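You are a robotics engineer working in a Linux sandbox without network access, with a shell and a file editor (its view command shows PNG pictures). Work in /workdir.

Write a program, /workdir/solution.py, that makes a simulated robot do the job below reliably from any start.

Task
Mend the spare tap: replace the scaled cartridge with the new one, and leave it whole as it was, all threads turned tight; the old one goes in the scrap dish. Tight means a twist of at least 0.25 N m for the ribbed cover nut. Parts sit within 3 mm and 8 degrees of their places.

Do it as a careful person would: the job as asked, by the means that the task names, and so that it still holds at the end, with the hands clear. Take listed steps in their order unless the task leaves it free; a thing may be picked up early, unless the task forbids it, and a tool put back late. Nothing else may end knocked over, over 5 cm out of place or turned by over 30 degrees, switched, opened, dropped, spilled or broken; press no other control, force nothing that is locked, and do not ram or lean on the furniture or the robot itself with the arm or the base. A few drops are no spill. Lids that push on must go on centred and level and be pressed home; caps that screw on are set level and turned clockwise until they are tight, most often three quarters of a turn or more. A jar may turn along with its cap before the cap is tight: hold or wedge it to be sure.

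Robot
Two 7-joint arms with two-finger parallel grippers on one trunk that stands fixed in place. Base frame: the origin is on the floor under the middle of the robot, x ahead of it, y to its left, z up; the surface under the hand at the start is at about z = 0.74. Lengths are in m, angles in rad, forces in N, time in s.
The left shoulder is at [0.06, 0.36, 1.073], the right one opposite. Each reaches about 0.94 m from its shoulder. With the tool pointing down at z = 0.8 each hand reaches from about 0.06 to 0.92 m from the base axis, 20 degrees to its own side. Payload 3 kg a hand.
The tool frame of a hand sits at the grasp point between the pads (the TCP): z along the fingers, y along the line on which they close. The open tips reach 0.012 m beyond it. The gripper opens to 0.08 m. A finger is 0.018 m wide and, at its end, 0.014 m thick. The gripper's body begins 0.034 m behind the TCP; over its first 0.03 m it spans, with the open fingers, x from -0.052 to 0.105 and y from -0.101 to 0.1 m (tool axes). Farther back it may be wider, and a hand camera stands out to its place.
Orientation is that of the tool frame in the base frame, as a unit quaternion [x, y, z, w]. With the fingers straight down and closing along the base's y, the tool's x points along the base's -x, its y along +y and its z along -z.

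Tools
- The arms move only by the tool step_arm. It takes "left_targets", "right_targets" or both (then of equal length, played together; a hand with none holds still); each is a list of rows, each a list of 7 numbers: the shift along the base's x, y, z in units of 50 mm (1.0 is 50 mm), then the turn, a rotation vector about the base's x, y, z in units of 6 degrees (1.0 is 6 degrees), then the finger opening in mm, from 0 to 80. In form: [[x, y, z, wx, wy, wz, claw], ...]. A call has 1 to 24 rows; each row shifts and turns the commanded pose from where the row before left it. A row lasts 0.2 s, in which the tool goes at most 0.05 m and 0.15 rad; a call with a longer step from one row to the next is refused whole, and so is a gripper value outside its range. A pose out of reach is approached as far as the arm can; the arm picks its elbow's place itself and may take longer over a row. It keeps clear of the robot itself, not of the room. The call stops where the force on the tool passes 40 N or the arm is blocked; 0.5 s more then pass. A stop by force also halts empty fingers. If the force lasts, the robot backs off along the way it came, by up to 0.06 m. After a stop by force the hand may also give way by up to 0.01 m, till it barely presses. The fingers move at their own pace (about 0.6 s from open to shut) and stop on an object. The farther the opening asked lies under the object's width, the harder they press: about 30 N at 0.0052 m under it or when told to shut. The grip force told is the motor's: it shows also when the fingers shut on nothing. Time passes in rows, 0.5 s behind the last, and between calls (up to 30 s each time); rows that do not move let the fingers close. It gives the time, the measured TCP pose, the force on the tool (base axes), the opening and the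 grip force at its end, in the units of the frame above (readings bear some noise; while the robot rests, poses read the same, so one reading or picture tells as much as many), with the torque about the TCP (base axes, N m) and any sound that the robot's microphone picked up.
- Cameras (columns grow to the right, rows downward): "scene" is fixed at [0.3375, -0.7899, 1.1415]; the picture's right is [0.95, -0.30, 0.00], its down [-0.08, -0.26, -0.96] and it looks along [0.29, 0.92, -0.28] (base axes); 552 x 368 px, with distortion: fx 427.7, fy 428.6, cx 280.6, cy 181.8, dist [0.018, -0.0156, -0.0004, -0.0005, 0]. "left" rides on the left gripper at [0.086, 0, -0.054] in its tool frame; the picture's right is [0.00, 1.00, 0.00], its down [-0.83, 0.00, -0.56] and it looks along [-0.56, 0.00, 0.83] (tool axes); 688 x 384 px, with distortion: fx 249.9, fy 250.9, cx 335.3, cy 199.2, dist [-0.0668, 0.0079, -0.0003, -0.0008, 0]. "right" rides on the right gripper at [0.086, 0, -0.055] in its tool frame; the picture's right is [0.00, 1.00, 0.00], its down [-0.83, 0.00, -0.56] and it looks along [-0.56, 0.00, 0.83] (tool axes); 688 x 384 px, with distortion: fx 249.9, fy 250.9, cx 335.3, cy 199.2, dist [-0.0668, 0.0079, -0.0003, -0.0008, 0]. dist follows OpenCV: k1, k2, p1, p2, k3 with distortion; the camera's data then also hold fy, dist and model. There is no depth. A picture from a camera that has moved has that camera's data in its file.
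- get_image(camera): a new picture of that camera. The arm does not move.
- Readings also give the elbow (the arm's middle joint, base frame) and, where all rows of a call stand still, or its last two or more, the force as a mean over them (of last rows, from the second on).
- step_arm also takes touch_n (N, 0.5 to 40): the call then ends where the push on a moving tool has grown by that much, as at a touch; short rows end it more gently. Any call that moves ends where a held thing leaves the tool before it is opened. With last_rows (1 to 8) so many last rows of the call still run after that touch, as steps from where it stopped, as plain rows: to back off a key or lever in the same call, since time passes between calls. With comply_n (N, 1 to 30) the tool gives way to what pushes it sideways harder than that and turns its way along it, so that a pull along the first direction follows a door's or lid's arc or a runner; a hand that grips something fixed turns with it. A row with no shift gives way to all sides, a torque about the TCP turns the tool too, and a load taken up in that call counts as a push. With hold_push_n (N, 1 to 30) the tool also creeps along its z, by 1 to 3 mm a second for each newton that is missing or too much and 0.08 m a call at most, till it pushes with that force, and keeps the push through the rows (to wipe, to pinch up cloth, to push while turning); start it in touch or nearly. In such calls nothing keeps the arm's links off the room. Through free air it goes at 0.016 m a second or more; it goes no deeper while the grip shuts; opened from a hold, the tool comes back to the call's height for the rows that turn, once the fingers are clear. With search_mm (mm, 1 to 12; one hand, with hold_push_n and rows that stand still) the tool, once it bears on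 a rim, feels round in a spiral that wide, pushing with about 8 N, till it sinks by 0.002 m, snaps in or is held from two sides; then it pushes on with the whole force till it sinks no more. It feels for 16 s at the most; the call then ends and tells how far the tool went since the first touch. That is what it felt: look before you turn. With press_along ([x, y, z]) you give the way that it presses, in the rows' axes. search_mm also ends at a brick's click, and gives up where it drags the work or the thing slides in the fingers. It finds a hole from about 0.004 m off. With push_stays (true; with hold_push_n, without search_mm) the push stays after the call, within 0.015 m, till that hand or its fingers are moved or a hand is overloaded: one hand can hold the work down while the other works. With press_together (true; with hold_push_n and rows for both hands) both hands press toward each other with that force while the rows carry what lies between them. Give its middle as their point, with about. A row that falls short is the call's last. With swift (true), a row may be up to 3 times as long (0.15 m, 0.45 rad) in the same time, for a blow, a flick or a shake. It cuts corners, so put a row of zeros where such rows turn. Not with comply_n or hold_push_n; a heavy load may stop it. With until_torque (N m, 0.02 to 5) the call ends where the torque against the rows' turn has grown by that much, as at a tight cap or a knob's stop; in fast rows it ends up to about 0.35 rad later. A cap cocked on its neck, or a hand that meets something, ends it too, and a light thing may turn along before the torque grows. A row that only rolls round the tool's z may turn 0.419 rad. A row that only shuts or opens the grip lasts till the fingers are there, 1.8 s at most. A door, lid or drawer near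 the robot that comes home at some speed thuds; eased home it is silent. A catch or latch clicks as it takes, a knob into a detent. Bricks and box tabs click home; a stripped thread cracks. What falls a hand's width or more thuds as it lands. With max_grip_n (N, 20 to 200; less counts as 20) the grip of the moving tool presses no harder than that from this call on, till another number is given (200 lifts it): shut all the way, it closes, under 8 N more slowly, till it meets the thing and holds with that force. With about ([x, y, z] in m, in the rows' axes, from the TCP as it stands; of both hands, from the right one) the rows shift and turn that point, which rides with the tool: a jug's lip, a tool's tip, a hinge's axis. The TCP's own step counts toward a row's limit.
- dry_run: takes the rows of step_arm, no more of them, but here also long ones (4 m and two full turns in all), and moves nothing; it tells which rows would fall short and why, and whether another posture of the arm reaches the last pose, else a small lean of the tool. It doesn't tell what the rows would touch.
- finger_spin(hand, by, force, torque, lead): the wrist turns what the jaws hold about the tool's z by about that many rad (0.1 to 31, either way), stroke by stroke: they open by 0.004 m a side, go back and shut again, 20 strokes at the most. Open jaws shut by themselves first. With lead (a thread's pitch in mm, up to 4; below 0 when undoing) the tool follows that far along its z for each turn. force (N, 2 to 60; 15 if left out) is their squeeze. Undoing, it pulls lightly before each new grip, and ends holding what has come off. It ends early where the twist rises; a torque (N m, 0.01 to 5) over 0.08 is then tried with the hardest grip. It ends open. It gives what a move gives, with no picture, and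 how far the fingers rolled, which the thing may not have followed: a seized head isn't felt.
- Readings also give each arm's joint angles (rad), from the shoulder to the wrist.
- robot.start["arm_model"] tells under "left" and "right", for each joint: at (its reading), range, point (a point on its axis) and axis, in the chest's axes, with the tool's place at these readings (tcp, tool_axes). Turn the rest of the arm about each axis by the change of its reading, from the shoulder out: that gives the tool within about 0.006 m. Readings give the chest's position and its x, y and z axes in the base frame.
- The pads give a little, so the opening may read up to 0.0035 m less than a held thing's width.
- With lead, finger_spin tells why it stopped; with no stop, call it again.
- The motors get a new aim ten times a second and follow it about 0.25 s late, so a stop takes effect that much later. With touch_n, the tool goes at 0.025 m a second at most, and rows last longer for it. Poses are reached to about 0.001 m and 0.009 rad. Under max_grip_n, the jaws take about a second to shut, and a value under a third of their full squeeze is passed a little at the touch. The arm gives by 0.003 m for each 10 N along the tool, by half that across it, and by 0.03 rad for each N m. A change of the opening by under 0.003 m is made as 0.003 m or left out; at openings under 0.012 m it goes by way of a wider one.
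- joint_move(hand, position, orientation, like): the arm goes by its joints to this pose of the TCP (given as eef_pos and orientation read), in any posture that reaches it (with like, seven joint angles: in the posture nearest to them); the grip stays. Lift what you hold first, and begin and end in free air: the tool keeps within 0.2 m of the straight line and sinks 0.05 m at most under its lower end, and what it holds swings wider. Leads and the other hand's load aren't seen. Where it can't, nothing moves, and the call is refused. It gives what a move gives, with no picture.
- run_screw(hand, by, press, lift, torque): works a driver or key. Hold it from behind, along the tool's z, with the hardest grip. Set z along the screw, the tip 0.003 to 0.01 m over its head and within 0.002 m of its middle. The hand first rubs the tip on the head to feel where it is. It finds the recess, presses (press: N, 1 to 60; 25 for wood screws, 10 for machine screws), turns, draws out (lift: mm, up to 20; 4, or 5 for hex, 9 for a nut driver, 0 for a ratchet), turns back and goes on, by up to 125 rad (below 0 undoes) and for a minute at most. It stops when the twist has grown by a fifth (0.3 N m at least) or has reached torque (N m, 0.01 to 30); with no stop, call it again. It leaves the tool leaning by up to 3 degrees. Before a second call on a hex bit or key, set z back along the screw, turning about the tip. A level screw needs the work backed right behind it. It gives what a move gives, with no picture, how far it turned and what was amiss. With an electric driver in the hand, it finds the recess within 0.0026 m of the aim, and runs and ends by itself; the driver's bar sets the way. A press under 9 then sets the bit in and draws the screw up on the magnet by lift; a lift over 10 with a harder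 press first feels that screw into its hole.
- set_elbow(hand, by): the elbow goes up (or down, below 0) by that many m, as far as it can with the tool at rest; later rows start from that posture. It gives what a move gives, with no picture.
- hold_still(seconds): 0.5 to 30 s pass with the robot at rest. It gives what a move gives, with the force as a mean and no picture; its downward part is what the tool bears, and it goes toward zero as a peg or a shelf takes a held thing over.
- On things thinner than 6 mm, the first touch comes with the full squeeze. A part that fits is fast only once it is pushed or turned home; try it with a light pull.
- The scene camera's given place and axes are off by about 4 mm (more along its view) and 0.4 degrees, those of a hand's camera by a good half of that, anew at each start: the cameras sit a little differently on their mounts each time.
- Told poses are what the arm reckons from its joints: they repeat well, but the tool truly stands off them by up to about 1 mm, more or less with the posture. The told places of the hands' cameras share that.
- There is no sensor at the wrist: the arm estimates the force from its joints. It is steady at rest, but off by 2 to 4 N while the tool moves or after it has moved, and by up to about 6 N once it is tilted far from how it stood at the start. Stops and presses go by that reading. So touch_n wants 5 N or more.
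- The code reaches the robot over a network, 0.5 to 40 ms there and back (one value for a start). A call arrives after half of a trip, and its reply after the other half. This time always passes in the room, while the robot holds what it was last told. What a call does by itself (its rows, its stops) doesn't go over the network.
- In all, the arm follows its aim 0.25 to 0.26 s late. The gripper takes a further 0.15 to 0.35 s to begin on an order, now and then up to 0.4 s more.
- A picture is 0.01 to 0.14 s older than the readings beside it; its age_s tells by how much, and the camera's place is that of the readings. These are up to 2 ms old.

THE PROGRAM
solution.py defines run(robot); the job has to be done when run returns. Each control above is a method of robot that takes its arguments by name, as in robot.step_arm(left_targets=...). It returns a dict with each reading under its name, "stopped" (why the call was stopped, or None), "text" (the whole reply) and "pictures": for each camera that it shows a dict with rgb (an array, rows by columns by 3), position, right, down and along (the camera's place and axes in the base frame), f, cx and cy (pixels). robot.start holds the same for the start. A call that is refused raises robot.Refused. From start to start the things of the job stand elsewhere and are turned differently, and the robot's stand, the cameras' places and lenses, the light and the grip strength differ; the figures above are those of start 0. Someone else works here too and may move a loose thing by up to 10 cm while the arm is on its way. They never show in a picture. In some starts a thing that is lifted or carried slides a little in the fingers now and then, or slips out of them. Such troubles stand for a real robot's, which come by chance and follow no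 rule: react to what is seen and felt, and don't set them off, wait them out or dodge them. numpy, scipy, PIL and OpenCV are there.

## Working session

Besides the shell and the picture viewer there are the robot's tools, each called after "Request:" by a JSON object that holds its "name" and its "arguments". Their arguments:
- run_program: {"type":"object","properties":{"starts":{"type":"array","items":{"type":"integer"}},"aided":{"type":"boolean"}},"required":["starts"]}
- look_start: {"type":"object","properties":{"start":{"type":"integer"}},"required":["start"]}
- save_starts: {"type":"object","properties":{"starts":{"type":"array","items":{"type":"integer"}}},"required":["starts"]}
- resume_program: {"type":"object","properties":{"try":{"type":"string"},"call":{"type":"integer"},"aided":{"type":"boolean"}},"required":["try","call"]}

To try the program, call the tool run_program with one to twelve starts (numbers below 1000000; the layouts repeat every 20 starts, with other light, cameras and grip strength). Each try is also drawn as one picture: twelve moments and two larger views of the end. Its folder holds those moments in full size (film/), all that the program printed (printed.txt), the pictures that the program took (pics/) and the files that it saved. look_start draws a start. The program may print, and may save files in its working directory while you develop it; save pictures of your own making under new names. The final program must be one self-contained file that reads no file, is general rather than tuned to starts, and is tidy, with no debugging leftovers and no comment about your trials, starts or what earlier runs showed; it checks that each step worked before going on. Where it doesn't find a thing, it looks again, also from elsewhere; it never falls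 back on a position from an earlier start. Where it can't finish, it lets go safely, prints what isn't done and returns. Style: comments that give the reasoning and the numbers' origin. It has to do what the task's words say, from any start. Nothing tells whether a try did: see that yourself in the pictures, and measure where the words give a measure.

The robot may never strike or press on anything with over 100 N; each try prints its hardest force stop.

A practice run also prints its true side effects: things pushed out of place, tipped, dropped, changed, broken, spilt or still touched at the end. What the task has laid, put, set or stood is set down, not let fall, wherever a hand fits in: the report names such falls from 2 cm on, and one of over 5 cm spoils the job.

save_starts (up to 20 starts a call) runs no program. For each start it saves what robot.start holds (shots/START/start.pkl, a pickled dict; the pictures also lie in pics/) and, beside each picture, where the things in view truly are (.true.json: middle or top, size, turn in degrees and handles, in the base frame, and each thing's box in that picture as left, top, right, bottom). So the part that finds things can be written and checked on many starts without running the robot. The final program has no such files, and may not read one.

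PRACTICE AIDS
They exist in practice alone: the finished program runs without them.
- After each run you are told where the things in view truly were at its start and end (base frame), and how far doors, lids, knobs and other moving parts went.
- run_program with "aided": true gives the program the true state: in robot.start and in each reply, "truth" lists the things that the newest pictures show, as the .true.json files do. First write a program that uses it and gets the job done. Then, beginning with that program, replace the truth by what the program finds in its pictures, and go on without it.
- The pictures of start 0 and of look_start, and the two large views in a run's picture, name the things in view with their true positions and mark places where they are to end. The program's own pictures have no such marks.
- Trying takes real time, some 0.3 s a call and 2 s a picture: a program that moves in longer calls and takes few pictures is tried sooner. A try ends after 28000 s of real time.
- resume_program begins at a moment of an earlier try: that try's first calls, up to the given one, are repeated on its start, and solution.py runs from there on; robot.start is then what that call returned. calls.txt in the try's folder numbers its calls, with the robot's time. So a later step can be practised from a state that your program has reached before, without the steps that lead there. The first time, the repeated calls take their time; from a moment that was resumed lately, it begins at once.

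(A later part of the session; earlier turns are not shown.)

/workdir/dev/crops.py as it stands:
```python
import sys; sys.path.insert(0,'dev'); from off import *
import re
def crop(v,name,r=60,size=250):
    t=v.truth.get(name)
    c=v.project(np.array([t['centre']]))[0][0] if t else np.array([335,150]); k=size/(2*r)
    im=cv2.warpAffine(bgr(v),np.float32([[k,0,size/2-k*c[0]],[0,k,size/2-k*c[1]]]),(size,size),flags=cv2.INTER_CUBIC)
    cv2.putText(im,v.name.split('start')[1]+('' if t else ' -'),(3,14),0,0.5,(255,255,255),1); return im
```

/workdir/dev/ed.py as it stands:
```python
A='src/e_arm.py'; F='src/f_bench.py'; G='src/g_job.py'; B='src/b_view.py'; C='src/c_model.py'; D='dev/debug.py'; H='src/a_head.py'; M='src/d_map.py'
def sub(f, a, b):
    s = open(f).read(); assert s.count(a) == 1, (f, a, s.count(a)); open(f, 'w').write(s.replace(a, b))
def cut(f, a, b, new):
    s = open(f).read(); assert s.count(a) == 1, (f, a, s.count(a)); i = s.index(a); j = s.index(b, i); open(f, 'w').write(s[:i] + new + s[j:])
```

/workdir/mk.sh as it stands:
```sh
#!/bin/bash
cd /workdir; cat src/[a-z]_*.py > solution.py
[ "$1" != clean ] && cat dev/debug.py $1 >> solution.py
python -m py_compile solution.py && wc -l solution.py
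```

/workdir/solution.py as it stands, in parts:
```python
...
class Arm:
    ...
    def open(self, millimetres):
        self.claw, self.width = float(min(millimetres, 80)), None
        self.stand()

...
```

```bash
        """The stance round the nut when it is this far above its seat, turned from the middle of the wrist's range."""
        point = self.seated(NUT) @ (0, 0, NUT.hold[0] + rise)
        return stance(point, self.main.easy_yaw(point) + turn)

    def grip_nut(self, where, arriving=False):
        """Grips the nut, coming down on it or swinging back round it with 6 mm to spare on each side."""
        arm = self.arm
        if arriving:
            arm.claw = 70
            self.travel(raised(where, 0.04))
            if arm.lower(where, 8.0):
                raise Blocked()
        else:
            arm.open(64)
        arm.settle(where)
        if not arm.grip(NUT.hold[1]):
            raise Blocked()

    def free_hand(self):
        """Lets go of something that is fixed."""
        arm = self.arm
        arm.open(max(arm.claw, arm.opening * 1000 + 16))
        arm.go(drawn_back(arm.here, 0.06), step=0.02)

    def centre_on_nut(self):
        """Gripping the fixed nut draws the hand onto its axis along the closing line; three headings fix the axis."""
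        arm, lines, reached = self.arm, [], []
        for turn in (SWING, 0, -SWING):
            self.grip_nut(self.on_nut(0, turn), arriving=not lines)
            lines.append(arm.pose.axes[:2, 1])
            reached.append(lines[-1] @ arm.pose.origin[:2])
        self.tap = Pose(self.tap.axes, at(np.linalg.lstsq(np.array(lines), np.array(reached), rcond=None)[0], TABLE))

    def unscrew(self):
        """Turns the nut off in strokes that rise with the thread. From the last half turn on, each ends with a pull
        of 4 mm: a nut that is still on its thread leaves that to the arm's give, some 8 N, and doesn't come."""
        arm, felt = self.main, self.feel(NUT)
        untouched = self.zero is None
        if untouched:
            self.centre_on_nut()
            self.zero = felt
        rise = max(felt - self.zero, 0)
        for stroke in range(12):  # twice the strokes that the thread takes
            self.grip_nut(self.on_nut(rise, -SWING), arriving=stroke == 0 and not untouched)
            if stroke or rise < THREAD:
                rise += STROKE * (rise < THREAD)
                arm.move(self.on_nut(rise, SWING), pressing=True)
            if rise > THREAD - PITCH / 2:
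                end = as_stance(arm.aim, arm.here[3])
                arm.move(raised(end, 0.004), step=0.002, pressing=True)
                if arm.height > end[2] + 0.0025:
                    self.take(NUT, arm.pose @ Pose(DOWN, (0, 0, NUT.hold[0])))
                    return True
                arm.move(end, step=0.002, pressing=True)
        self.free_hand()
        return False

    def scrap_old(self):
        """Sets the scaled cartridge down in the dish; the next call then has to see it there. One that has fallen
        in is set down properly, if it can be had. A touch over 8 mm above the bottom is the dish's rim."""
        dish, pose = self.find(DISH), self.find(OLD)
        inside = self.in_dish(pose @ (0, 0, OLD.waist[0]))
        if (inside and self.scrapped) or not self.pick(OLD):
            return inside
        self.scrapped = False
        spots = [(-0.3 * np.hypot(x, y), dish @ (x, y, 0.004)) for x in (-0.022, 0, 0.022) for y in (-0.011, 0, 0.011)]
        self.scrapped = self.set_down(spots, self.arm.here[4], 0.008)
        return False

    # ------------------------------------------------------------ putting it together

    def fetch(self, model):
        """Takes a part upright in the main hand, and gives the stance in which it is home. Where that can't be done
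        at once, the part is first taken off the tap, turned over or moved into the open, and the answer is None."""
        def home(arm, grasp):
            return arm.stance_for(self.seated(model) @ grasp.inverse())

        def suits(arm, where):  # the wrist has to have the turn left that brings a key or a lever into line
            return -0.06 * (model is not NUT and arm.strain(home(arm, tool(where).inverse() @ pose)) > 0.9)

        pose = self.find(model)
        if self.on_tap(pose):
            self.take_off(model)
        elif not pose.upright:
            self.turn_over(model)
        elif self.pick(model, suits):
            if self.arm is self.main and abs(self.arm.here[4]) < 5:
                return self.on_nut(0, SWING) if model is NUT else home(self.arm, self.grasp)
            self.put_aside()
        return None

    def lower_onto_tap(self, home):
        """Lines the held part up 4 mm over its entry and lowers it until it touches, at the latest 6 mm past home."""
        arm, clear = self.arm, self.entry(self.held) - self.seated(self.held).origin[2]
        self.travel(raised(home, clear + 0.012))
        arm.settle(raised(home, clear + 0.004), step=0.01)
        arm.lower(raised(home, -0.006))

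    def work_in(self, home, within, rim):
        """Where the held part has stopped short, feels round for the hole (0) while it is higher than rim, and turns
        it up to 12 degrees either way, in steps smaller than the key's play of 6. Tells how far it is above home."""
        arm = self.arm
        for turn in (0, 0, 4, 4, 4, -16, -4, -4, 0, 12):
            if arm.height - home[2] < within:
                break
            if turn:
                arm.turn(turn, hold_push_n=6)
            elif arm.height - home[2] > rim:
                arm.stand(2, hold_push_n=8, search_mm=8)
        return arm.height - home[2]

    def seat_new(self):
        """The cartridge only reaches its seat with the key in its slot, so its height shows that it sits right.
        It isn't let go unless it is well inside the bore, which is 30 mm deep."""
        home = self.fetch(NEW)
        if home is None:
            return False
        self.lower_onto_tap(home)
        if self.work_in(home, 0.0015, 0.010) > 0.012:
            return False
        self.let_go(30)
        return abs(self.feel(NEW) - self.zero) < 0.002

    def twist(self):
        """Turns the nut on in steps of 3 degrees across one rib or more; the highest twist that it stands, against
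        the reading with the fingers open. They slip on the ribs at about twice the twist asked for, sparing the thread.
        """
        arm, readings = self.arm, []
        for _ in range(12):
            arm.turn(-3)
            readings.append(arm.reading('torque')[2])
        arm.open(64)
        return max(readings) - arm.reading('torque')[2]

    def screw_nut_on(self):
        home = self.fetch(NUT)
        if home is None:
            return False
        arm = self.arm
        self.lower_onto_tap(home)
        self.let_go(64)
        # Let go, the nut should lie level on the start of its thread. If it stands over 2 mm higher it has caught
        # on the rim: grips from two sides draw it onto the axis.
        rise = self.feel(NUT) - self.zero
        for turn in (SWING - 90, SWING) * 2:
            if rise < THREAD + 0.002:
                break
            self.grip_nut(self.on_nut(rise, turn), arriving=True)
            arm.lower(self.on_nut(0, turn))
            self.free_hand()
            rise = self.feel(NUT) - self.zero
        if not 0 <= rise < THREAD + 0.002:
            return False
        # The first two strokes bear down by 1 mm, so that the thread takes. It can't be tight before the fifth.
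        for stroke in range(10):
            self.grip_nut(self.on_nut(rise, SWING), arriving=stroke == 0)
            rise = max(rise - STROKE, 0)
            stopped = arm.move(self.on_nut(rise - 0.001 * (stroke < 2), -SWING), pressing=True, until_torque=TIGHT)
            if stroke >= 4 and (stopped or stroke > 4) and self.twist() > TIGHT:
                self.free_hand()
                self.parts[NUT] = self.seated(NUT)
                return abs(self.feel(NUT) - self.zero) < PITCH / 2  # a cocked nut is stiff too, but stands higher
        return False

    def press_handle_on(self):
        """Sets the handle on the stem and presses it home with the fingertips; its detent takes 20 N. The catch
        snaps as it takes, but may pop out again as a hard press ends, and a light touch then puts it back.
        The limits are those of the task, 3 mm and 8 degrees, less 3 degrees for the error of the pictures."""
        home = self.fetch(HANDLE)
        if home is None:
            return False
        arm = self.arm
        arm.heard = ''
        self.lower_onto_tap(home)
        if self.work_in(home, 0.003, 0.003) > 0.008:
            return False
        self.let_go(66)
        for push in (25, 0, 0, 30, 0, 0, 0):
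            rise = self.feel(HANDLE, push) - self.zero
            if not push and arm.heard.rfind('snap') > arm.heard.rfind('pop'):
                break
        else:
            return False
        home = self.parts[HANDLE] = self.seated(HANDLE)
        arm.claw = 80
        views = self.views_of(home @ (0.04, 0, 0.03)) if abs(rise) < 0.003 else []  # the middle of the lever
        return bool(views) and abs(wrap(HANDLE.fit(views, home, (0, 0, 0, 0, 0, 6)).yaw - home.yaw)) < 5

    # ------------------------------------------------------------ carrying on after a mishap

    def recover(self):
        """After a failed attempt: what is still held is set down, and what has slipped is found again."""
        arm = self.arm
        if self.held:
            arm.stand()  # empty fingers get the time to shut
        if self.held and arm.opening > 0.004:
            arm.width = arm.opening
            arm.go(raised(arm.here, 0.04), step=0.008)
            self.put_aside()
        elif arm.claw == 0 and arm.opening > 0.004:
            self.free_hand()
        self.fallen |= {self.held} - {None}
        self.held = self.grasp = None
        for model in (HANDLE, NUT, OLD, NEW):
            if self.ready and model not in self.parts:
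                self.find(model)

    def persist(self, step, attempts):
        """Repeats a step until its own check says that it has worked."""
        for _ in range(attempts):
            try:
                self.recover()
                if step():
                    return True
            except (Slipped, Blocked, self.robot.Refused):
                continue
        return False

    def withdraw(self):
        self.arm.open(80)
        self.park(self.arm)
        return True

    def mend(self):
        """Setting a fallen part upright uses up to four attempts, so the later steps are given more of them."""
        steps = [('find the tap, the dish and the spare', self.prepare, 3),
                 ('pull the handle off', lambda: self.take_off(HANDLE), 6),
                 ('unscrew the cover nut', lambda: self.take_off(NUT), 6),
                 ('put the scaled cartridge in the dish', self.scrap_old, 10),
                 ('seat the new cartridge', self.seat_new, 14),
                 ('screw the cover nut tight', self.screw_nut_on, 14),
                 ('press the handle on', self.press_handle_on, 14),
                 ('see that no fall has upset the dish', lambda: self.fallen <= {OLD} or self.scrap_old(), 4)]
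        try:
            while steps and self.persist(*steps[0][1:]):
                steps.pop(0)
        except Missing as name:
            print(f'The {name} is nowhere to be seen.')
        finally:
            self.ready = False
            self.persist(self.withdraw, 3)
            print('Not done: ' + '; '.join(step[0] for step in steps) + '.' if steps else 'The tap is mended.')


def run(robot):
    Job(robot).mend()
EOF
python3 - <<'EOF'
exec(open('dev/ed.py').read())
sub(D, "' ag%.2f ex%.0f %s' % (x.agrees, x.explains, list(x.shares.values())) if hasattr(x, 'agrees') else ''", "' ag%.2f ex%.0f []' % (x.agrees, x.explains) if x.explains else ''")
EOF
./mk.sh clean; awk 'length>120{print FILENAME": "FNR": "length}' src/*.py; python3 -m pyflakes solution.py 2>&1 | head; python3 -c "import solution"; python3 dev/evalp.py "cover nut,handle,scaled cartridge,new cartridge" 036 037 2>&1 | tail -12
```

```text
1555 solution.py
python3.13: No module named pyflakes
Traceback (most recent call last):
  File "/workdir/dev/evalp.py", line 34, in <module>
    R=Pool(8).map(one,sum(map(cases,runs),[]),1)
                      ~~~^^^^^^^^^^^^^^^^^^^^
  File "/workdir/dev/evalp.py", line 14, in cases
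    if all(abs(z-TRAVEL)<0.004 for z in P): continue
       ~~~^^^^^^^^^^^^^^^^^^^^^^^^^^^^^^^^
  File "/workdir/dev/evalp.py", line 14, in <genexpr>
    if all(abs(z-TRAVEL)<0.004 for z in P): continue
                 ^^^^^^
NameError: name 'TRAVEL' is not defined
```

```bash
cd /workdir && sed -i 's/TRAVEL/OVERHEAD/g' dev/evalp.py && python3 - <<'EOF'
exec(open('dev/ed.py').read())
sub(G, "        self.scrapped = False\n        spots", "        spots")
EOF
./mk.sh clean; cat > dev/names.py <<'EOF'
import ast,builtins,re,symtable
s=open('/workdir/solution.py').read(); t=ast.parse(s); ns={}; exec(s,ns)
def walk(tb):
    for y in tb.get_symbols():
        if y.is_global() and y.is_referenced() and y.get_name() not in ns and not hasattr(builtins,y.get_name()): print('undefined',y.get_name(),tb.get_name())
    for c in tb.get_children(): walk(c)
walk(symtable.symtable(s,'s','exec'))
attrs={n.attr for n in ast.walk(t) if isinstance(n,ast.Attribute) and isinstance(n.ctx,ast.Load)}; names={n.id for n in ast.walk(t) if isinstance(n,ast.Name) and isinstance(n.ctx,ast.Load)}
defs={n.name for n in ast.walk(t) if isinstance(n,(ast.FunctionDef,ast.ClassDef))}|{n.attr for n in ast.walk(t) if isinstance(n,ast.Attribute) and isinstance(n.ctx,ast.Store)}
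print('unused',[d for d in defs|{k for k in ns if not k.startswith('_')} if d not in attrs|names and not d.startswith('__')])
print('self attrs undefined',{n.attr for n in ast.walk(t) if isinstance(n,ast.Attribute) and isinstance(n.value,ast.Name) and n.value.id in('self','arm','model','pose','view') and n.attr not in defs})
EOF
python3 dev/names.py; python3 dev/evalp.py "cover nut,handle,scaled cartridge,new cartridge" 036 037 2>&1 | tail -12 | cut -c1-200; ./mk.sh
```

```text
1554 solution.py
unused ['run']
self attrs undefined set()
75 of 78
!! 036/68/44 hF T0 l0 e0.6 ag0.81 ex3076 | 0:3077 25:2794 174:2201
!! 037/75/41 h T0 l0 e0.9 ag0.89 ex3377 | 0:3375 25:3159 174:2653
!! 037/78/38 h T0 l0 e1.9 ag0.89 ex3397 | 0:3408 25:3090 174:2510
1634 solution.py
```

Request:
{"name": "run_program", "arguments": {"starts": [81,82,83,84,85,86,87,88,89,90,91,92], "aided": true}}

```text
start 81: the program ran to its end; ended at 829 s after 501 calls; force stops 0; side effects: none; picture: runs/038_start81/film.png
truly, at the start (base frame, m): new cartridge middle [0.566, 0.173, 0.774], turned -93.0 degrees; ribbed cover nut middle [0.468, 0.074, 0.852], turned -90.0 degrees; tap handle middle [0.429, 0.074, 0.892], turned -90.0 degrees; scrap dish top [0.324, 0.173, 0.744], turned 143.0 degrees; filter housing middle [0.503, 0.369, 0.8], turned 90.0 degrees; filter housing middle [0.573, 0.459, 0.8], turned 90.0 degrees; filter housing middle [0.453, 0.459, 0.8], turned 90.0 degrees; swan-neck spout middle [0.3, 0.436, 0.833], turned -90.0 degrees; leaflet middle [0.725, 0.191, 0.873], turned -85.0 degrees; fitting stand middle [0.328, 0.484, 0.752], turned -90.0 degrees
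truly, at the end (base frame, m): new cartridge middle [0.466, 0.075, 0.859], turned -89.0 degrees; ribbed cover nut middle [0.468, 0.074, 0.852], turned -65.0 degrees; tap handle middle [0.346, 0.043, 0.758], turned -4.0 degrees; scaled cartridge middle [0.322, 0.175, 0.778], turned -95.0 degrees; scrap dish top [0.324, 0.173, 0.744], turned 143.0 degrees; swan-neck spout middle [0.3, 0.436, 0.833], turned -90.0 degrees; filter housing middle [0.453, 0.459, 0.8], turned 90.0 degrees; filter housing middle [0.503, 0.369, 0.8], turned 90.0 degrees; fitting stand middle [0.328, 0.484, 0.752], turned -90.0 degrees; red tea towel middle [0.478, -0.514, 0.763], its own corners [[0.444, -0.43, 0.741], [0.386, -0.519, 0.742], [0.445, -0.635, 0.754], [0.613, -0.434, 0.741]], 19% lying open; filter housing middle [0.573, 0.459, 0.8], turned 90.0 degrees
Not done: press the handle on; see that no fall has upset the dish.

start 82: the program ran to its end; ended at 646 s after 385 calls; force stops 0; side effects: none; picture: runs/038_start82/film.png
truly, at the start (base frame, m): new cartridge middle [0.286, 0.085, 0.774], turned -57.0 degrees; ribbed cover nut middle [0.468, 0.074, 0.852], turned -90.0 degrees; tap handle middle [0.429, 0.074, 0.892], turned -90.0 degrees; scrap dish top [0.374, -0.054, 0.744], turned 109.0 degrees; filter housing middle [0.503, 0.369, 0.8], turned 90.0 degrees; filter housing middle [0.573, 0.459, 0.8], turned 90.0 degrees; filter housing middle [0.453, 0.459, 0.8], turned 90.0 degrees; swan-neck spout middle [0.3, 0.436, 0.833], turned -90.0 degrees; leaflet middle [0.751, 0.104, 0.873], turned -92.0 degrees
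truly, at the end (base frame, m): ribbed cover nut middle [0.468, 0.074, 0.852], turned -86.0 degrees; tap handle middle [0.429, 0.073, 0.892], turned -89.0 degrees; scaled cartridge middle [0.375, -0.051, 0.778], turned -143.0 degrees; scrap dish top [0.374, -0.054, 0.744], turned 109.0 degrees; swan-neck spout middle [0.3, 0.436, 0.833], turned -90.0 degrees; filter housing middle [0.453, 0.459, 0.8], turned 90.0 degrees; inlet elbow middle [0.336, 0.486, 0.769], turned -90.0 degrees; filter housing middle [0.503, 0.369, 0.8], turned 90.0 degrees; fitting stand middle [0.328, 0.484, 0.752], turned -90.0 degrees; red tea towel middle [0.478, -0.514, 0.763], its own corners [[0.444, -0.43, 0.741], [0.386, -0.519, 0.742], [0.445, -0.635, 0.754], [0.613, -0.434, 0.741]], 19% lying open; filter housing middle [0.573, 0.459, 0.8], turned 90.0 degrees
The tap is mended.

start 83: the program ran to its end; ended at 680 s after 404 calls; force stops 1, the hardest at 40 N; side effects: none; picture: runs/038_start83/film.png
truly, at the start (base frame, m): new cartridge middle [0.383, 0.121, 0.774], turned 32.0 degrees; ribbed cover nut middle [0.468, -0.076, 0.852], turned -90.0 degrees; tap handle middle [0.429, -0.076, 0.892], turned -90.0 degrees; scrap dish top [0.343, -0.226, 0.744], turned 101.0 degrees; filter housing middle [0.503, 0.219, 0.8], turned 90.0 degrees; filter housing middle [0.573, 0.309, 0.8], turned 90.0 degrees; filter housing middle [0.453, 0.309, 0.8], turned 90.0 degrees; leaflet middle [0.726, -0.048, 0.873], turned -77.0 degrees; swan-neck spout middle [0.3, 0.286, 0.833], turned -90.0 degrees; scrap dish middle [0.343, -0.226, 0.751], turned -79.0 degrees
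truly, at the end (base frame, m): new cartridge middle [0.466, -0.076, 0.859], turned -90.0 degrees; ribbed cover nut middle [0.468, -0.076, 0.852], turned -28.0 degrees; tap handle middle [0.429, -0.076, 0.892], turned -89.0 degrees; scaled cartridge middle [0.346, -0.227, 0.778], turned -140.0 degrees; scrap dish top [0.343, -0.226, 0.744], turned 101.0 degrees; swan-neck spout middle [0.3, 0.286, 0.833], turned -90.0 degrees; vent stopper middle [0.328, 0.384, 0.764], turned -90.0 degrees; flow knob middle [0.328, 0.479, 0.75], turned 90.0 degrees; filter housing middle [0.453, 0.309, 0.8], turned 90.0 degrees; inlet elbow middle [0.336, 0.336, 0.769], turned -90.0 degrees; sealing ring middle [0.328, 0.616, 0.758], turned 90.0 degrees; fitting stand middle [0.328, 0.334, 0.752], turned -90.0 degrees; red tea towel middle [0.478, -0.664, 0.763], its own corners [[0.444, -0.58, 0.741], [0.385, -0.669, 0.742], [0.445, -0.785, 0.754], [0.613, -0.584, 0.741]], 19% lying open; sealing ring middle [0.328, 0.704, 0.758], turned 90.0 degrees; filter housing middle [0.573, 0.309, 0.8], turned 90.0 degrees
The tap is mended.

start 84: the program ran to its end; ended at 664 s after 403 calls; force stops 0; side effects: none; picture: runs/038_start84/film.png
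truly, at the start (base frame, m): new cartridge middle [0.61, -0.088, 0.774], turned 40.0 degrees; ribbed cover nut middle [0.468, -0.026, 0.852], turned -90.0 degrees; tap handle middle [0.429, -0.026, 0.892], turned -90.0 degrees; scrap dish top [0.339, -0.123, 0.744], turned -102.0 degrees; filter housing middle [0.503, 0.269, 0.8], turned 90.0 degrees; filter housing middle [0.573, 0.359, 0.8], turned 90.0 degrees; filter housing middle [0.453, 0.359, 0.8], turned 90.0 degrees; leaflet middle [0.785, -0.027, 0.873], turned -87.0 degrees; scrap dish middle [0.339, -0.123, 0.751], turned 78.0 degrees; swan-neck spout middle [0.3, 0.336, 0.833], turned -90.0 degrees
truly, at the end (base frame, m): new cartridge middle [0.466, -0.026, 0.859], turned -89.0 degrees; ribbed cover nut middle [0.468, -0.026, 0.852], turned 101.0 degrees; tap handle middle [0.429, -0.026, 0.892], turned -89.0 degrees; scaled cartridge middle [0.338, -0.124, 0.778], turned -50.0 degrees; scrap dish top [0.339, -0.123, 0.744], turned -102.0 degrees; swan-neck spout middle [0.3, 0.336, 0.833], turned -90.0 degrees; filter housing middle [0.453, 0.359, 0.8], turned 90.0 degrees; vent stopper middle [0.328, 0.434, 0.764], turned -90.0 degrees; inlet elbow middle [0.336, 0.386, 0.769], turned -90.0 degrees; flow knob middle [0.328, 0.529, 0.75], turned 90.0 degrees; fitting stand middle [0.328, 0.384, 0.752], turned -90.0 degrees; red tea towel middle [0.478, -0.614, 0.763], its own corners [[0.444, -0.53, 0.741], [0.385, -0.619, 0.742], [0.445, -0.735, 0.754], [0.613, -0.534, 0.741]], 19% lying open; sealing ring middle [0.328, 0.666, 0.758], turned 90.0 degrees; filter housing middle [0.573, 0.359, 0.8], turned 90.0 degrees; filter housing middle [0.503, 0.269, 0.8], turned 90.0 degrees
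The tap is mended.

start 85: the program ran to its end; ended at 854 s after 549 calls; force stops 0; side effects: tap worn was dropped, not set down; picture: runs/038_start85/film.png
truly, at the start (base frame, m): new cartridge middle [0.569, 0.125, 0.774], turned 126.0 degrees; ribbed cover nut middle [0.518, -0.026, 0.852], turned -90.0 degrees; tap handle middle [0.479, -0.026, 0.892], turned -90.0 degrees; scrap dish top [0.44, -0.17, 0.744], turned 95.0 degrees; filter housing middle [0.553, 0.269, 0.8], turned 90.0 degrees; filter housing middle [0.623, 0.359, 0.8], turned 90.0 degrees; scrap dish middle [0.44, -0.17, 0.751], turned -85.0 degrees; filter housing middle [0.503, 0.359, 0.8], turned 90.0 degrees; leaflet middle [0.83, -0.023, 0.873], turned -87.0 degrees
truly, at the end (base frame, m): ribbed cover nut middle [0.518, -0.026, 0.852], turned 112.0 degrees; tap handle middle [0.479, -0.026, 0.892], turned -89.0 degrees; scaled cartridge middle [0.455, -0.213, 0.772], turned -133.0 degrees; scrap dish top [0.443, -0.172, 0.744], turned 96.0 degrees; swan-neck spout middle [0.35, 0.336, 0.833], turned -90.0 degrees; filter housing middle [0.503, 0.359, 0.8], turned 90.0 degrees; red tea towel middle [0.528, -0.614, 0.763], its own corners [[0.494, -0.53, 0.741], [0.435, -0.619, 0.742], [0.495, -0.735, 0.754], [0.663, -0.534, 0.741]], 19% lying open
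The tap is mended.

start 86: the program ran to its end; ended at 648 s after 399 calls; force stops 0; side effects: none; picture: runs/038_start86/film.png
truly, at the start (base frame, m): new cartridge middle [0.578, 0.025, 0.774], turned 161.0 degrees; ribbed cover nut middle [0.468, 0.074, 0.852], turned -90.0 degrees; tap handle middle [0.429, 0.074, 0.892], turned -90.0 degrees; scrap dish top [0.385, -0.072, 0.744], turned 94.0 degrees; filter housing middle [0.503, 0.369, 0.8], turned 90.0 degrees; filter housing middle [0.573, 0.459, 0.8], turned 90.0 degrees; filter housing middle [0.453, 0.459, 0.8], turned 90.0 degrees; swan-neck spout middle [0.3, 0.436, 0.833], turned -90.0 degrees; inlet elbow middle [0.336, 0.486, 0.769], turned -90.0 degrees; leaflet middle [0.765, 0.095, 0.873], turned -84.0 degrees; scrap dish middle [0.385, -0.072, 0.751], turned -86.0 degrees; fitting stand middle [0.328, 0.484, 0.752], turned -90.0 degrees
truly, at the end (base frame, m): ribbed cover nut middle [0.468, 0.074, 0.852], turned 27.0 degrees; tap handle middle [0.429, 0.073, 0.892], turned -89.0 degrees; scaled cartridge middle [0.383, -0.069, 0.778], turned -128.0 degrees; scrap dish top [0.385, -0.072, 0.744], turned 94.0 degrees; swan-neck spout middle [0.3, 0.436, 0.833], turned -90.0 degrees; filter housing middle [0.453, 0.459, 0.8], turned 90.0 degrees; inlet elbow middle [0.336, 0.486, 0.769], turned -90.0 degrees; filter housing middle [0.503, 0.369, 0.8], turned 90.0 degrees; fitting stand middle [0.328, 0.484, 0.752], turned -90.0 degrees; red tea towel middle [0.478, -0.514, 0.763], its own corners [[0.444, -0.43, 0.741], [0.386, -0.519, 0.742], [0.445, -0.635, 0.754], [0.613, -0.434, 0.741]], 19% lying open; filter housing middle [0.573, 0.459, 0.8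], turned 90.0 degrees; flow knob middle [0.328, 0.629, 0.75], turned 90.0 degrees
The tap is mended.

start 87: the program ran to its end; ended at 643 s after 389 calls; force stops 1, the hardest at 40 N; side effects: none; picture: runs/038_start87/film.png
truly, at the start (base frame, m): new cartridge middle [0.381, 0.079, 0.774], turned -109.0 degrees; ribbed cover nut middle [0.468, -0.126, 0.852], turned -90.0 degrees; tap handle middle [0.429, -0.126, 0.892], turned -90.0 degrees; scrap dish top [0.417, -0.269, 0.744], turned 63.0 degrees; scrap dish middle [0.417, -0.269, 0.751], turned -117.0 degrees; filter housing middle [0.503, 0.169, 0.8], turned 90.0 degrees; swan-neck spout middle [0.3, 0.236, 0.833], turned -90.0 degrees; filter housing middle [0.453, 0.259, 0.8], turned 90.0 degrees; leaflet middle [0.786, -0.126, 0.873], turned -84.0 degrees; filter housing middle [0.573, 0.259, 0.8], turned 90.0 degrees
truly, at the end (base frame, m): ribbed cover nut middle [0.468, -0.126, 0.852], turned -20.0 degrees; tap handle middle [0.429, -0.126, 0.89], turned -91.0 degrees; scaled cartridge middle [0.416, -0.269, 0.778], turned -166.0 degrees; scrap dish top [0.417, -0.269, 0.744], turned 63.0 degrees; sealing ring middle [0.328, 0.566, 0.758], turned 90.0 degrees; flow knob middle [0.328, 0.429, 0.75], turned 90.0 degrees; swan-neck spout middle [0.3, 0.236, 0.833], turned -90.0 degrees; vent stopper middle [0.328, 0.334, 0.764], turned -90.0 degrees; sealing ring middle [0.328, 0.654, 0.758], turned 90.0 degrees; filter housing middle [0.453, 0.259, 0.8], turned 90.0 degrees; inlet elbow middle [0.336, 0.286, 0.769], turned -90.0 degrees; ring rest middle [0.328, 0.654, 0.748], turned -90.0 degrees
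The tap is mended.

start 88: the program ran to its end; ended at 614 s after 379 calls; force stops 0; side effects: none; picture: runs/038_start88/film.png
truly, at the start (base frame, m): new cartridge middle [0.306, 0.135, 0.774], turned -70.0 degrees; ribbed cover nut middle [0.468, 0.024, 0.852], turned -90.0 degrees; tap handle middle [0.429, 0.024, 0.892], turned -90.0 degrees; scrap dish top [0.321, -0.018, 0.744], turned 74.0 degrees; filter housing middle [0.503, 0.319, 0.8], turned 90.0 degrees; swan-neck spout middle [0.3, 0.386, 0.833], turned -90.0 degrees; filter housing middle [0.453, 0.409, 0.8], turned 90.0 degrees; scrap dish middle [0.321, -0.018, 0.751], turned -106.0 degrees; filter housing middle [0.573, 0.409, 0.8], turned 90.0 degrees
truly, at the end (base frame, m): ribbed cover nut middle [0.468, 0.024, 0.852], turned -134.0 degrees; tap handle middle [0.429, 0.023, 0.892], turned -88.0 degrees; scaled cartridge middle [0.318, -0.015, 0.778], turned -101.0 degrees; scrap dish top [0.321, -0.018, 0.744], turned 74.0 degrees; swan-neck spout middle [0.3, 0.386, 0.833], turned -90.0 degrees; filter housing middle [0.453, 0.409, 0.8], turned 90.0 degrees; inlet elbow middle [0.336, 0.436, 0.769], turned -90.0 degrees; flow knob middle [0.328, 0.579, 0.75], turned 90.0 degrees; fitting stand middle [0.328, 0.434, 0.752], turned -90.0 degrees; red tea towel middle [0.478, -0.564, 0.763], its own corners [[0.444, -0.48, 0.741], [0.385, -0.569, 0.742], [0.445, -0.685, 0.754], [0.613, -0.484, 0.741]], 19% lying open; filter housing middle [0.503, 0.319, 0.8], turned 90.0 degrees; filter housing middle [0.573, 0.409, 0.8], turned 90.0 degrees; sealing ring middle [0.328, 0.716, 0.758], turned 90.0 degrees
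The tap is mended.

start 89: the program ran to its end; ended at 617 s after 364 calls; force stops 1, the hardest at 40 N; side effects: none; picture: runs/038_start89/film.png
truly, at the start (base frame, m): new cartridge middle [0.328, 0.042, 0.774], turned 45.0 degrees; ribbed cover nut middle [0.468, 0.074, 0.852], turned -90.0 degrees; tap handle middle [0.429, 0.074, 0.892], turned -90.0 degrees; scrap dish top [0.374, -0.077, 0.744], turned 106.0 degrees; leaflet middle [0.723, 0.145, 0.873], turned -74.0 degrees; filter housing middle [0.503, 0.369, 0.8], turned 90.0 degrees; filter housing middle [0.573, 0.459, 0.8], turned 90.0 degrees
truly, at the end (base frame, m): ribbed cover nut middle [0.468, 0.074, 0.852], turned -111.0 degrees; tap handle middle [0.429, 0.074, 0.892], turned -90.0 degrees; scaled cartridge middle [0.374, -0.075, 0.778], turned -129.0 degrees; scrap dish top [0.374, -0.077, 0.744], turned 106.0 degrees; swan-neck spout middle [0.3, 0.436, 0.833], turned -90.0 degrees; filter housing middle [0.453, 0.459, 0.8], turned 90.0 degrees; inlet elbow middle [0.336, 0.486, 0.769], turned -90.0 degrees; filter housing middle [0.503, 0.369, 0.8], turned 90.0 degrees; fitting stand middle [0.328, 0.484, 0.752], turned -90.0 degrees; red tea towel middle [0.478, -0.514, 0.763], its own corners [[0.444, -0.43, 0.741], [0.385, -0.519, 0.742], [0.445, -0.635, 0.754], [0.613, -0.434, 0.741]], 19% lying open; filter housing middle [0.573, 0.459, 0.8], turned 90.0 degrees; flow knob middle [0.328, 0.629, 0.75], turned 90.0 degrees
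The tap is mended.

start 90: the program ran to its end; ended at 635 s after 388 calls; force stops 0; side effects: none; picture: runs/038_start90/film.png
truly, at the start (base frame, m): new cartridge middle [0.381, 0.062, 0.774], turned -88.0 degrees; ribbed cover nut middle [0.518, 0.024, 0.852], turned -90.0 degrees; tap handle middle [0.479, 0.024, 0.892], turned -90.0 degrees; scrap dish top [0.467, -0.12, 0.744], turned 73.0 degrees; filter housing middle [0.553, 0.319, 0.8], turned 90.0 degrees; filter housing middle [0.623, 0.409, 0.8], turned 90.0 degrees; scrap dish middle [0.467, -0.12, 0.751], turned -107.0 degrees; leaflet middle [0.723, 0.043, 0.873], turned -89.0 degrees; filter housing middle [0.503, 0.409, 0.8], turned 90.0 degrees
truly, at the end (base frame, m): ribbed cover nut middle [0.518, 0.024, 0.852], turned -84.0 degrees; tap handle middle [0.478, 0.024, 0.892], turned -90.0 degrees; scaled cartridge middle [0.467, -0.12, 0.778], turned -165.0 degrees; scrap dish top [0.467, -0.12, 0.744], turned 73.0 degrees; swan-neck spout middle [0.35, 0.386, 0.833], turned -90.0 degrees; inlet elbow middle [0.386, 0.436, 0.769], turned -90.0 degrees; vent stopper middle [0.378, 0.484, 0.764], turned -90.0 degrees; filter housing middle [0.503, 0.409, 0.8], turned 90.0 degrees; flow knob middle [0.378, 0.579, 0.75], turned 90.0 degrees; fitting stand middle [0.378, 0.434, 0.752], turned -90.0 degrees; red tea towel middle [0.528, -0.564, 0.763], its own corners [[0.494, -0.48, 0.741], [0.436, -0.569, 0.742], [0.495, -0.685, 0.754], [0.663, -0.484, 0.741]], 19% lying open; filter housing middle [0.553, 0.319, 0.8], turned 90.0 degrees; filter housing middle [0.623, 0.409, 0.8], turned 90.0 degrees; sealing ring middle [0.378, 0.716, 0.758], turned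 90.0 degrees
The tap is mended.

start 91: the program ran to its end; ended at 863 s after 553 calls; force stops 0; side effects: none; picture: runs/038_start91/film.png
truly, at the start (base frame, m): new cartridge middle [0.661, 0.044, 0.774], turned -160.0 degrees; ribbed cover nut middle [0.618, 0.124, 0.852], turned -90.0 degrees; tap handle middle [0.579, 0.124, 0.892], turned -90.0 degrees; scrap dish top [0.519, 0.021, 0.744], turned 55.0 degrees; filter housing middle [0.653, 0.419, 0.8], turned 90.0 degrees; leaflet middle [0.833, 0.221, 0.873], turned -86.0 degrees; swan-neck spout middle [0.45, 0.486, 0.833], turned -90.0 degrees; filter housing middle [0.603, 0.509, 0.8], turned 90.0 degrees; filter housing middle [0.723, 0.509, 0.8], turned 90.0 degrees; inlet elbow middle [0.486, 0.536, 0.769], turned -90.0 degrees; scrap dish middle [0.519, 0.021, 0.751], turned -125.0 degrees; fitting stand middle [0.478, 0.534, 0.752], turned -90.0 degrees
truly, at the end (base frame, m): ribbed cover nut middle [0.618, 0.124, 0.852], turned 124.0 degrees; tap handle middle [0.579, 0.123, 0.892], turned -89.0 degrees; scaled cartridge middle [0.518, 0.022, 0.778], turned -5.0 degrees; scrap dish top [0.519, 0.021, 0.744], turned 55.0 degrees; swan-neck spout middle [0.45, 0.486, 0.833], turned -90.0 degrees; fitting stand middle [0.478, 0.534, 0.752], turned -90.0 degrees
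The tap is mended.

start 92: the program ran to its end; ended at 849 s after 553 calls; force stops 0; side effects: none; picture: runs/038_start92/film.png
truly, at the start (base frame, m): new cartridge middle [0.576, 0.117, 0.774], turned 125.0 degrees; ribbed cover nut middle [0.518, -0.076, 0.852], turned -90.0 degrees; tap handle middle [0.479, -0.076, 0.892], turned -90.0 degrees; scrap dish top [0.418, 0.053, 0.744], turned -91.0 degrees; filter housing middle [0.553, 0.219, 0.8], turned 90.0 degrees; swan-neck spout middle [0.35, 0.286, 0.833], turned -90.0 degrees; filter housing middle [0.503, 0.309, 0.8], turned 90.0 degrees; filter housing middle [0.623, 0.309, 0.8], turned 90.0 degrees
truly, at the end (base frame, m): ribbed cover nut middle [0.518, -0.076, 0.852], turned 11.0 degrees; tap handle middle [0.479, -0.077, 0.892], turned -89.0 degrees; scaled cartridge middle [0.417, 0.053, 0.778], turned -86.0 degrees; scrap dish top [0.418, 0.053, 0.744], turned -91.0 degrees; swan-neck spout middle [0.35, 0.286, 0.833], turned -90.0 degrees; filter housing middle [0.503, 0.309, 0.8], turned 90.0 degrees
The tap is mended.
```

```bash
cd /workdir; N=6 dev/S 81 82 83 84 85 86 87 88 89 90 91 92 | cut -c1-210; echo; dev/K 81 600 830 40; echo; dev/K 85 280 520 70
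```

```text
== 81 829s l0.0) Not done: press the handle on; see that no fall has upset the dish.
 606 << heard: thud
 606 << stopped stopped in row 8 (left hand): the held thing left the tool [0.3914, -0.0347, 0.9399]
 645 turn_over(handle)
 658 turn_over(handle)
 672 turn_over(handle)
 686 turn_over(handle)
   c 0.8; s 0.8; wi 1.8; n 0.8; c 6.3; tw 0.81 ; c 0.5; h -6.0; 
== 82 646s l0.0) The tap is mended.
   c 0.6; s 0.8; wi 2.7; n 0.9; c 6.9; tw 0.56 ; c 0.8; wi 1.2; h 2.6; h 1.3; H y-178.2 ag0.85 y-89.0; 
== 83 680s l0.0) The tap is mended.
 661 << stopped stopped in row 3 (right hand): LIMIT 40 N [0.4684, -0.0755, 0.9165]
   c 0.7; s 0.7; wi 0.4; n 0.8; c 6.9; tw 0.92 ; c 0.5; wi 1.2; h 2.3; h 1.1; H y-178.7 ag0.85 y-89.0; 
== 84 664s l0.0) The tap is mended.
   c 0.1; s 0.7; wi 0.4; n 0.7; c 6.3; tw 0.18 ; tw 0.71 ; c 0.2; wi 1.1; h 1.9; h 0.5; h 1.0; H y-179.6 ag0.82 y-89.0; 
== 85 854s l0.0) The tap is mended.
 282 << heard: thud
 282 << stopped stopped in row 11 (left hand): the held thing left the tool [0.4385, -0.1691, 0.9447]
 282 !! set_down Slipped()
 623 << stopped stopped in row 5 (left hand): the held thing left the tool [0.4798, 0.1302, 0.9002]
 664 turn_over(handle)
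 704 turn_over(handle)
   c 1.0; s 0.9; s -9.3; wi 0.6; n 1.2; c 6.9; tw 0.63 ; c 1.0; h -6.6; wi 1.4; h 2.6; h 1.5; H y-179.0 ag0.87 y-89.0; 
== 86 648s l0.0) The tap is mended.
   c 0.3; s 0.4; wi 0.6; n 0.4; c 6.4; tw 0.23 ; tw 0.72 ; c 0.4; wi 0.9; h 1.9; h 0.9; H y-178.7 ag0.90 y-89.0; 
== 87 643s y179.6 The tap is mended.
 625 << stopped stopped in row 3 (right hand): LIMIT 40 N [0.4672, -0.126, 0.9153]
   c 0.3; s 0.7; wi 0.1; n 0.2; c 5.9; tw 1.02 ; c -0.2; wi 1.2; h 1.5; h -1.1; H y-179.0 ag0.78 y-91.0; 
== 88 614s l0.0) The tap is mended.
   c 0.7; s 0.9; wi 0.7; n 1.0; c 6.9; tw 0.84 ; c 0.7; wi 1.5; h 2.3; h 1.1; H y-178.9 ag0.93 y-88.0; 
== 89 617s l0.0) The tap is mended.
 597 << stopped stopped in row 3 (left hand): LIMIT 40 N [0.4686, 0.0733, 0.9162]
   c 0.8; s 0.9; wi 0.4; n 1.2; c 6.6; tw 0.38 ; c 0.7; wi 1.3; h 2.5; h 1.2; H y179.6 ag0.88 y-90.0; 
== 90 635s l0.0) The tap is mended.
   c 0.7; s 1.0; wi 0.5; n 0.9; c 6.6; tw 0.8 ; c 0.6; wi 1.3; h 2.3; h -0.1; H y-177.4 ag0.79 y-90.0; 
== 91 863s l0.0) The tap is mended.
 247 << stopped stopped in row 15 (left hand): the held thing left the tool [0.4696, 0.169, 0.7953]
 247 !! set_down Slipped()
 319 << stopped stopped in row 4 (left hand): the held thing left the tool [0.61, 0.1151, 0.946]
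 319 !! set_down Slipped()
 460 << stopped stopped in row 5 (left hand): the held thing left the tool [0.44, 0.0797, 0.9224]
 502 << heard: thud
   c 0.7; c -9.5; s 0.8; s 6.5; s 6.6; n -8.9; n -9.0; wi 0.3; n 0.9; c 6.6; tw 0.76 ; c 0.9; wi 1.4; h 2.4; h 1.2; H y-178.8 ag0.89 y-89.0; 
== 92 849s l0.0) The tap is mended.
 538 turn_over(cover nut)
 548 turn_over(cover nut)
   c -0.2; s -0.2; wi 5.0; n 0.0; c 6.5; tw 0.92 ; c 0.4; wi 1.1; h 2.1; h 1.1; H y-179.9 ag0.82 y-89.0; 

603 grip T op43.7 | 606 << heard: thud | 606 <<  row 8 (left hand): the held thing left the tool [0, -0, 0] | 606 !! press_handle_on Slipped() | 616 low [468 74 907 0 0] F z909 | 617 feel(handle) -> -0.006  | 633 =[392 42 760] y150 l89 ag0.77 ex1211 T[346 43 758] y-4.0 t93 z[728 787] @V33 | 633 press_handle_on() | 645 =[392 42 760] y150 l90 ag0.78 ex1216 T[346 43 758] y-4.0 t93 z[728 787] @V35 | 645 turn_over(handle) | 645 plan None  | 645 press_handle_on() | 658 =[393 43 762] y150 l90 ag0.73 ex1136 T[346 43 758] y-4.0 t93 z[728 787] @V37 | 658 turn_over(handle) | 658 plan None  | 658 press_handle_on() | 672 =[393 43 762] y150 l90 ag0.71 ex1107 T[346 43 758] y-4.0 t93 z[728 787] @V39 | 672 turn_over(handle) | 672 plan None  | 672 press_handle_on() | 686 =[392 42 760] y150 l89 ag0.77 ex1208 T[346 43 758] y-4.0 t93 z[728 787] @V41 | 686 turn_over(handle) | 686 plan None  | 686 press_handle_on() | 700 =[393 42 762] y150 l90 ag0.75 ex1167 T[346 43 758] y-4.0 t93 z[728 787] @V43 | 700 turn_over(handle) | 700 plan None  | 700 press_handle_on() | 714 =[393 43 762] y150 l90 ag0.73 ex1134 T[346 43 758] y-4.0 t93 z[728 787] @V45 | 714 turn_over(handle) | 714 plan None  | 714 press_handle_on() | 728 =[393 43 762] y150 l90 ag0.74 ex1150 T[346 43 758] y-4.0 t93 z[728 787] @V47 | 728 turn_over(handle) | 728 plan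 None  | 728 press_handle_on() | 742 =[393 43 762] y150 l90 ag0.74 ex1145 T[346 43 758] y-4.0 t93 z[728 787] @V49 | 742 turn_over(handle) | 742 plan None  | 742 press_handle_on()

282 << heard: thud | 282 <<  row 11 (left hand): the held thing left the tool [0, -0, 0] | 282 !! set_down Slipped() | 282 !! scrap_old Slipped() | 294 low [518 -26 897 0 0] F z896 | 295 feel(scaled cartridge) -> -0.0093  | 308 =[449 -180 760] y138 l70 ag0.54 ex719 T[455 -213 772] y-133.0 t71 z[738 806] @V20 | 308 scrap_old() | 316 =[442 -170 740] y96 l0 ag0.66 ex5478 T[443 -172 751] y-84.0 t0 z[740 762] @V22 | 322 =[449 -181 762] y-163 l70 ag0.52 ex700 T[455 -213 772] y-133.0 t71 z[738 806] @V24 | 322 plan [-0,left,..]  | 336 low [454 -205 773 -77 20] T z791 | 338 seat_new() | 344 =[568 124 740] y39 l0 ag0.67 ex879 T[569 125 774] y126.0 t0 z[740 809] @V27 | 344 plan [0,left,..]  | 354 low [567 123 803 -141 0] F z802 | 357 grip F op0.0 | 359 seat_new() | 370 =[608 46 740] y45 l0 ag0.63 ex862 T[610 47 774] y130 t0 z[740 809] @V32 | 370 plan [0,left,..]  | 383 low [608 45 803 -135 0] F z804 | 387 grip T op8.5 | 402 low [518 -26 881 1 0] T z888 | 402 work_in([518. -26. 887.8 1.1 0.3], 0.0015) -> 0.0005995  | 411 low [518 -26 897 0 0] T z906 | 412 feel(new cartridge) -> 0.0012  | 412 screw_nut_on() | 419 =[369 -10 740] y0 l0 ag0.74 ex1440 T[369 -10 754] y26.0 t0 z[740 769] @V35 | 419 plan [0,left,..]  | 434 low [369 -9 765 -90 0] F z763 | 437 grip T op51.1 | 452 low [518 -26 856 14 0] T z868 | 461 low [518 -26 870 0 0] T z884 | 462 feel(cover nut) -> 0.0069  | 468 low [518 -26 867 14 0] F z868 | 471 grip T op50.7 | 489 grip T op51.1 | 507 grip T op51.1
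```

```bash
cd /workdir && dev/K 92 385 600 60; echo; dev/K 91 315 420 30; python3 - <<'EOF'
import cv2,numpy as np
ims=[cv2.imread(f'runs/038_start85/V{n:03d}.png')[:,100:590] for n in (23,24,25)]+[cv2.imread(f'runs/038_start81/V{n:03d}.png')[:,100:590] for n in (34,35)]
ims.append(ims[0]*0)
cv2.imwrite('v/a.png',np.vstack([np.hstack(ims[:3]),np.hstack(ims[3:])]))
EOF
```

```text
388 work_in([517.1 -76.1 887.4 1. 0. ], 0.0015) -> 0.005  | 397 low [517 -76 897 0 0] T z905 | 398 feel(new cartridge) -> 0  | 398 screw_nut_on() | 403 =[421 -230 740] y0 l0 ag0.66 ex1353 T[422 -231 754] y23.0 t0 z[740 769] @V28 | 403 plan [0,left,..]  | 418 low [421 -230 765 -15 0] F z764 | 422 grip F op0.0 | 425 screw_nut_on() | 439 =[505 -264 740] y0 l0 ag0.65 ex1343 T[507 -263 754] y25.0 t0 z[740 769] @V33 | 439 plan [0,left,..]  | 452 low [505 -263 765 -135 0] T z789 | 454 screw_nut_on() | 459 =[506 -264 740] y0 l0 ag0.65 ex1337 T[507 -263 754] y25.0 t0 z[740 769] @V36 | 459 plan [0,left,..]  | 474 low [505 -263 767 -150 15] F z766 | 477 grip T op50.9 | 478 set_down tilt..] | 490 low [560 100 753 -147 15] T z781 | 492 screw_nut_on() | 496 survey(0) | 538 =[546 86 766] y26 l90 ag0.47 ex1069 T[559 92 765] y-153.0 t90 z[740 791] @V49 | 538 turn_over(cover nut) | 538 plan [-0,left,..]  | 543 screw_nut_on() | 548 =[546 87 766] y24 l90 ag0.51 ex1073 T[559 92 765] y-153.0 t90 z[740 791] @V52 | 548 turn_over(cover nut) | 548 plan [-0,left,..]  | 562 low [557 92 769 -155 0] F z767 | 567 grip T op50.6 | 568 set_down tilt..] | 582 low [417 -230 751 -163 57] T z770 | 584 screw_nut_on() | 591 =[426 -229 740] y0 l0 ag0.64 ex1306 T[426 -229 754] y18.0 t0 z[740 769] @V55 | 591 plan [0,left,..] 

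316 set_down tilt 0 | 319 <<  row 4 (left hand): the held thing left the tool [0, 0, 0] | 319 !! set_down Slipped() | 319 !! scrap_old Slipped() | 328 low [618 123 897 0 0] T z912 | 329 feel(scaled cartridge) -> 0.0065  | 329 scrap_old() | 335 =[519 22 740] y-125 l0 ag1.00 ex8309 T[519 21 751] y-125.0 t0 z[740 762] @V22 | 343 low [618 123 897 0 0] T z912 | 344 feel(scaled cartridge) -> 0.0066  | 344 plan [0,left,..]  | 356 low [618 123 894 -89 0] F z894 | 358 grip T op8.3 | 359 set_down tilt 0 | 369 low [519 22 791 -6 0] T z807 | 372 scrap_old() | 376 =[518 22 740] y-125 l0 ag0.71 ex5881 T[519 21 751] y-125.0 t0 z[740 762] @V24 | 381 =[518 23 744] y-58 l0 ag0.48 ex542 T[518 22 778] y-5.0 t0 z[744 813] @V26 | 381 seat_new() | 392 =[662 42 740] y111 l0 ag0.71 ex911 T[661 44 774] y-160 t0 z[740 809] @V28 | 401 plan [-0,right,..]  | 414 low [661 42 803 111 0] F z803 | 418 grip T op8.3 | 420 set_down tilt..]
```

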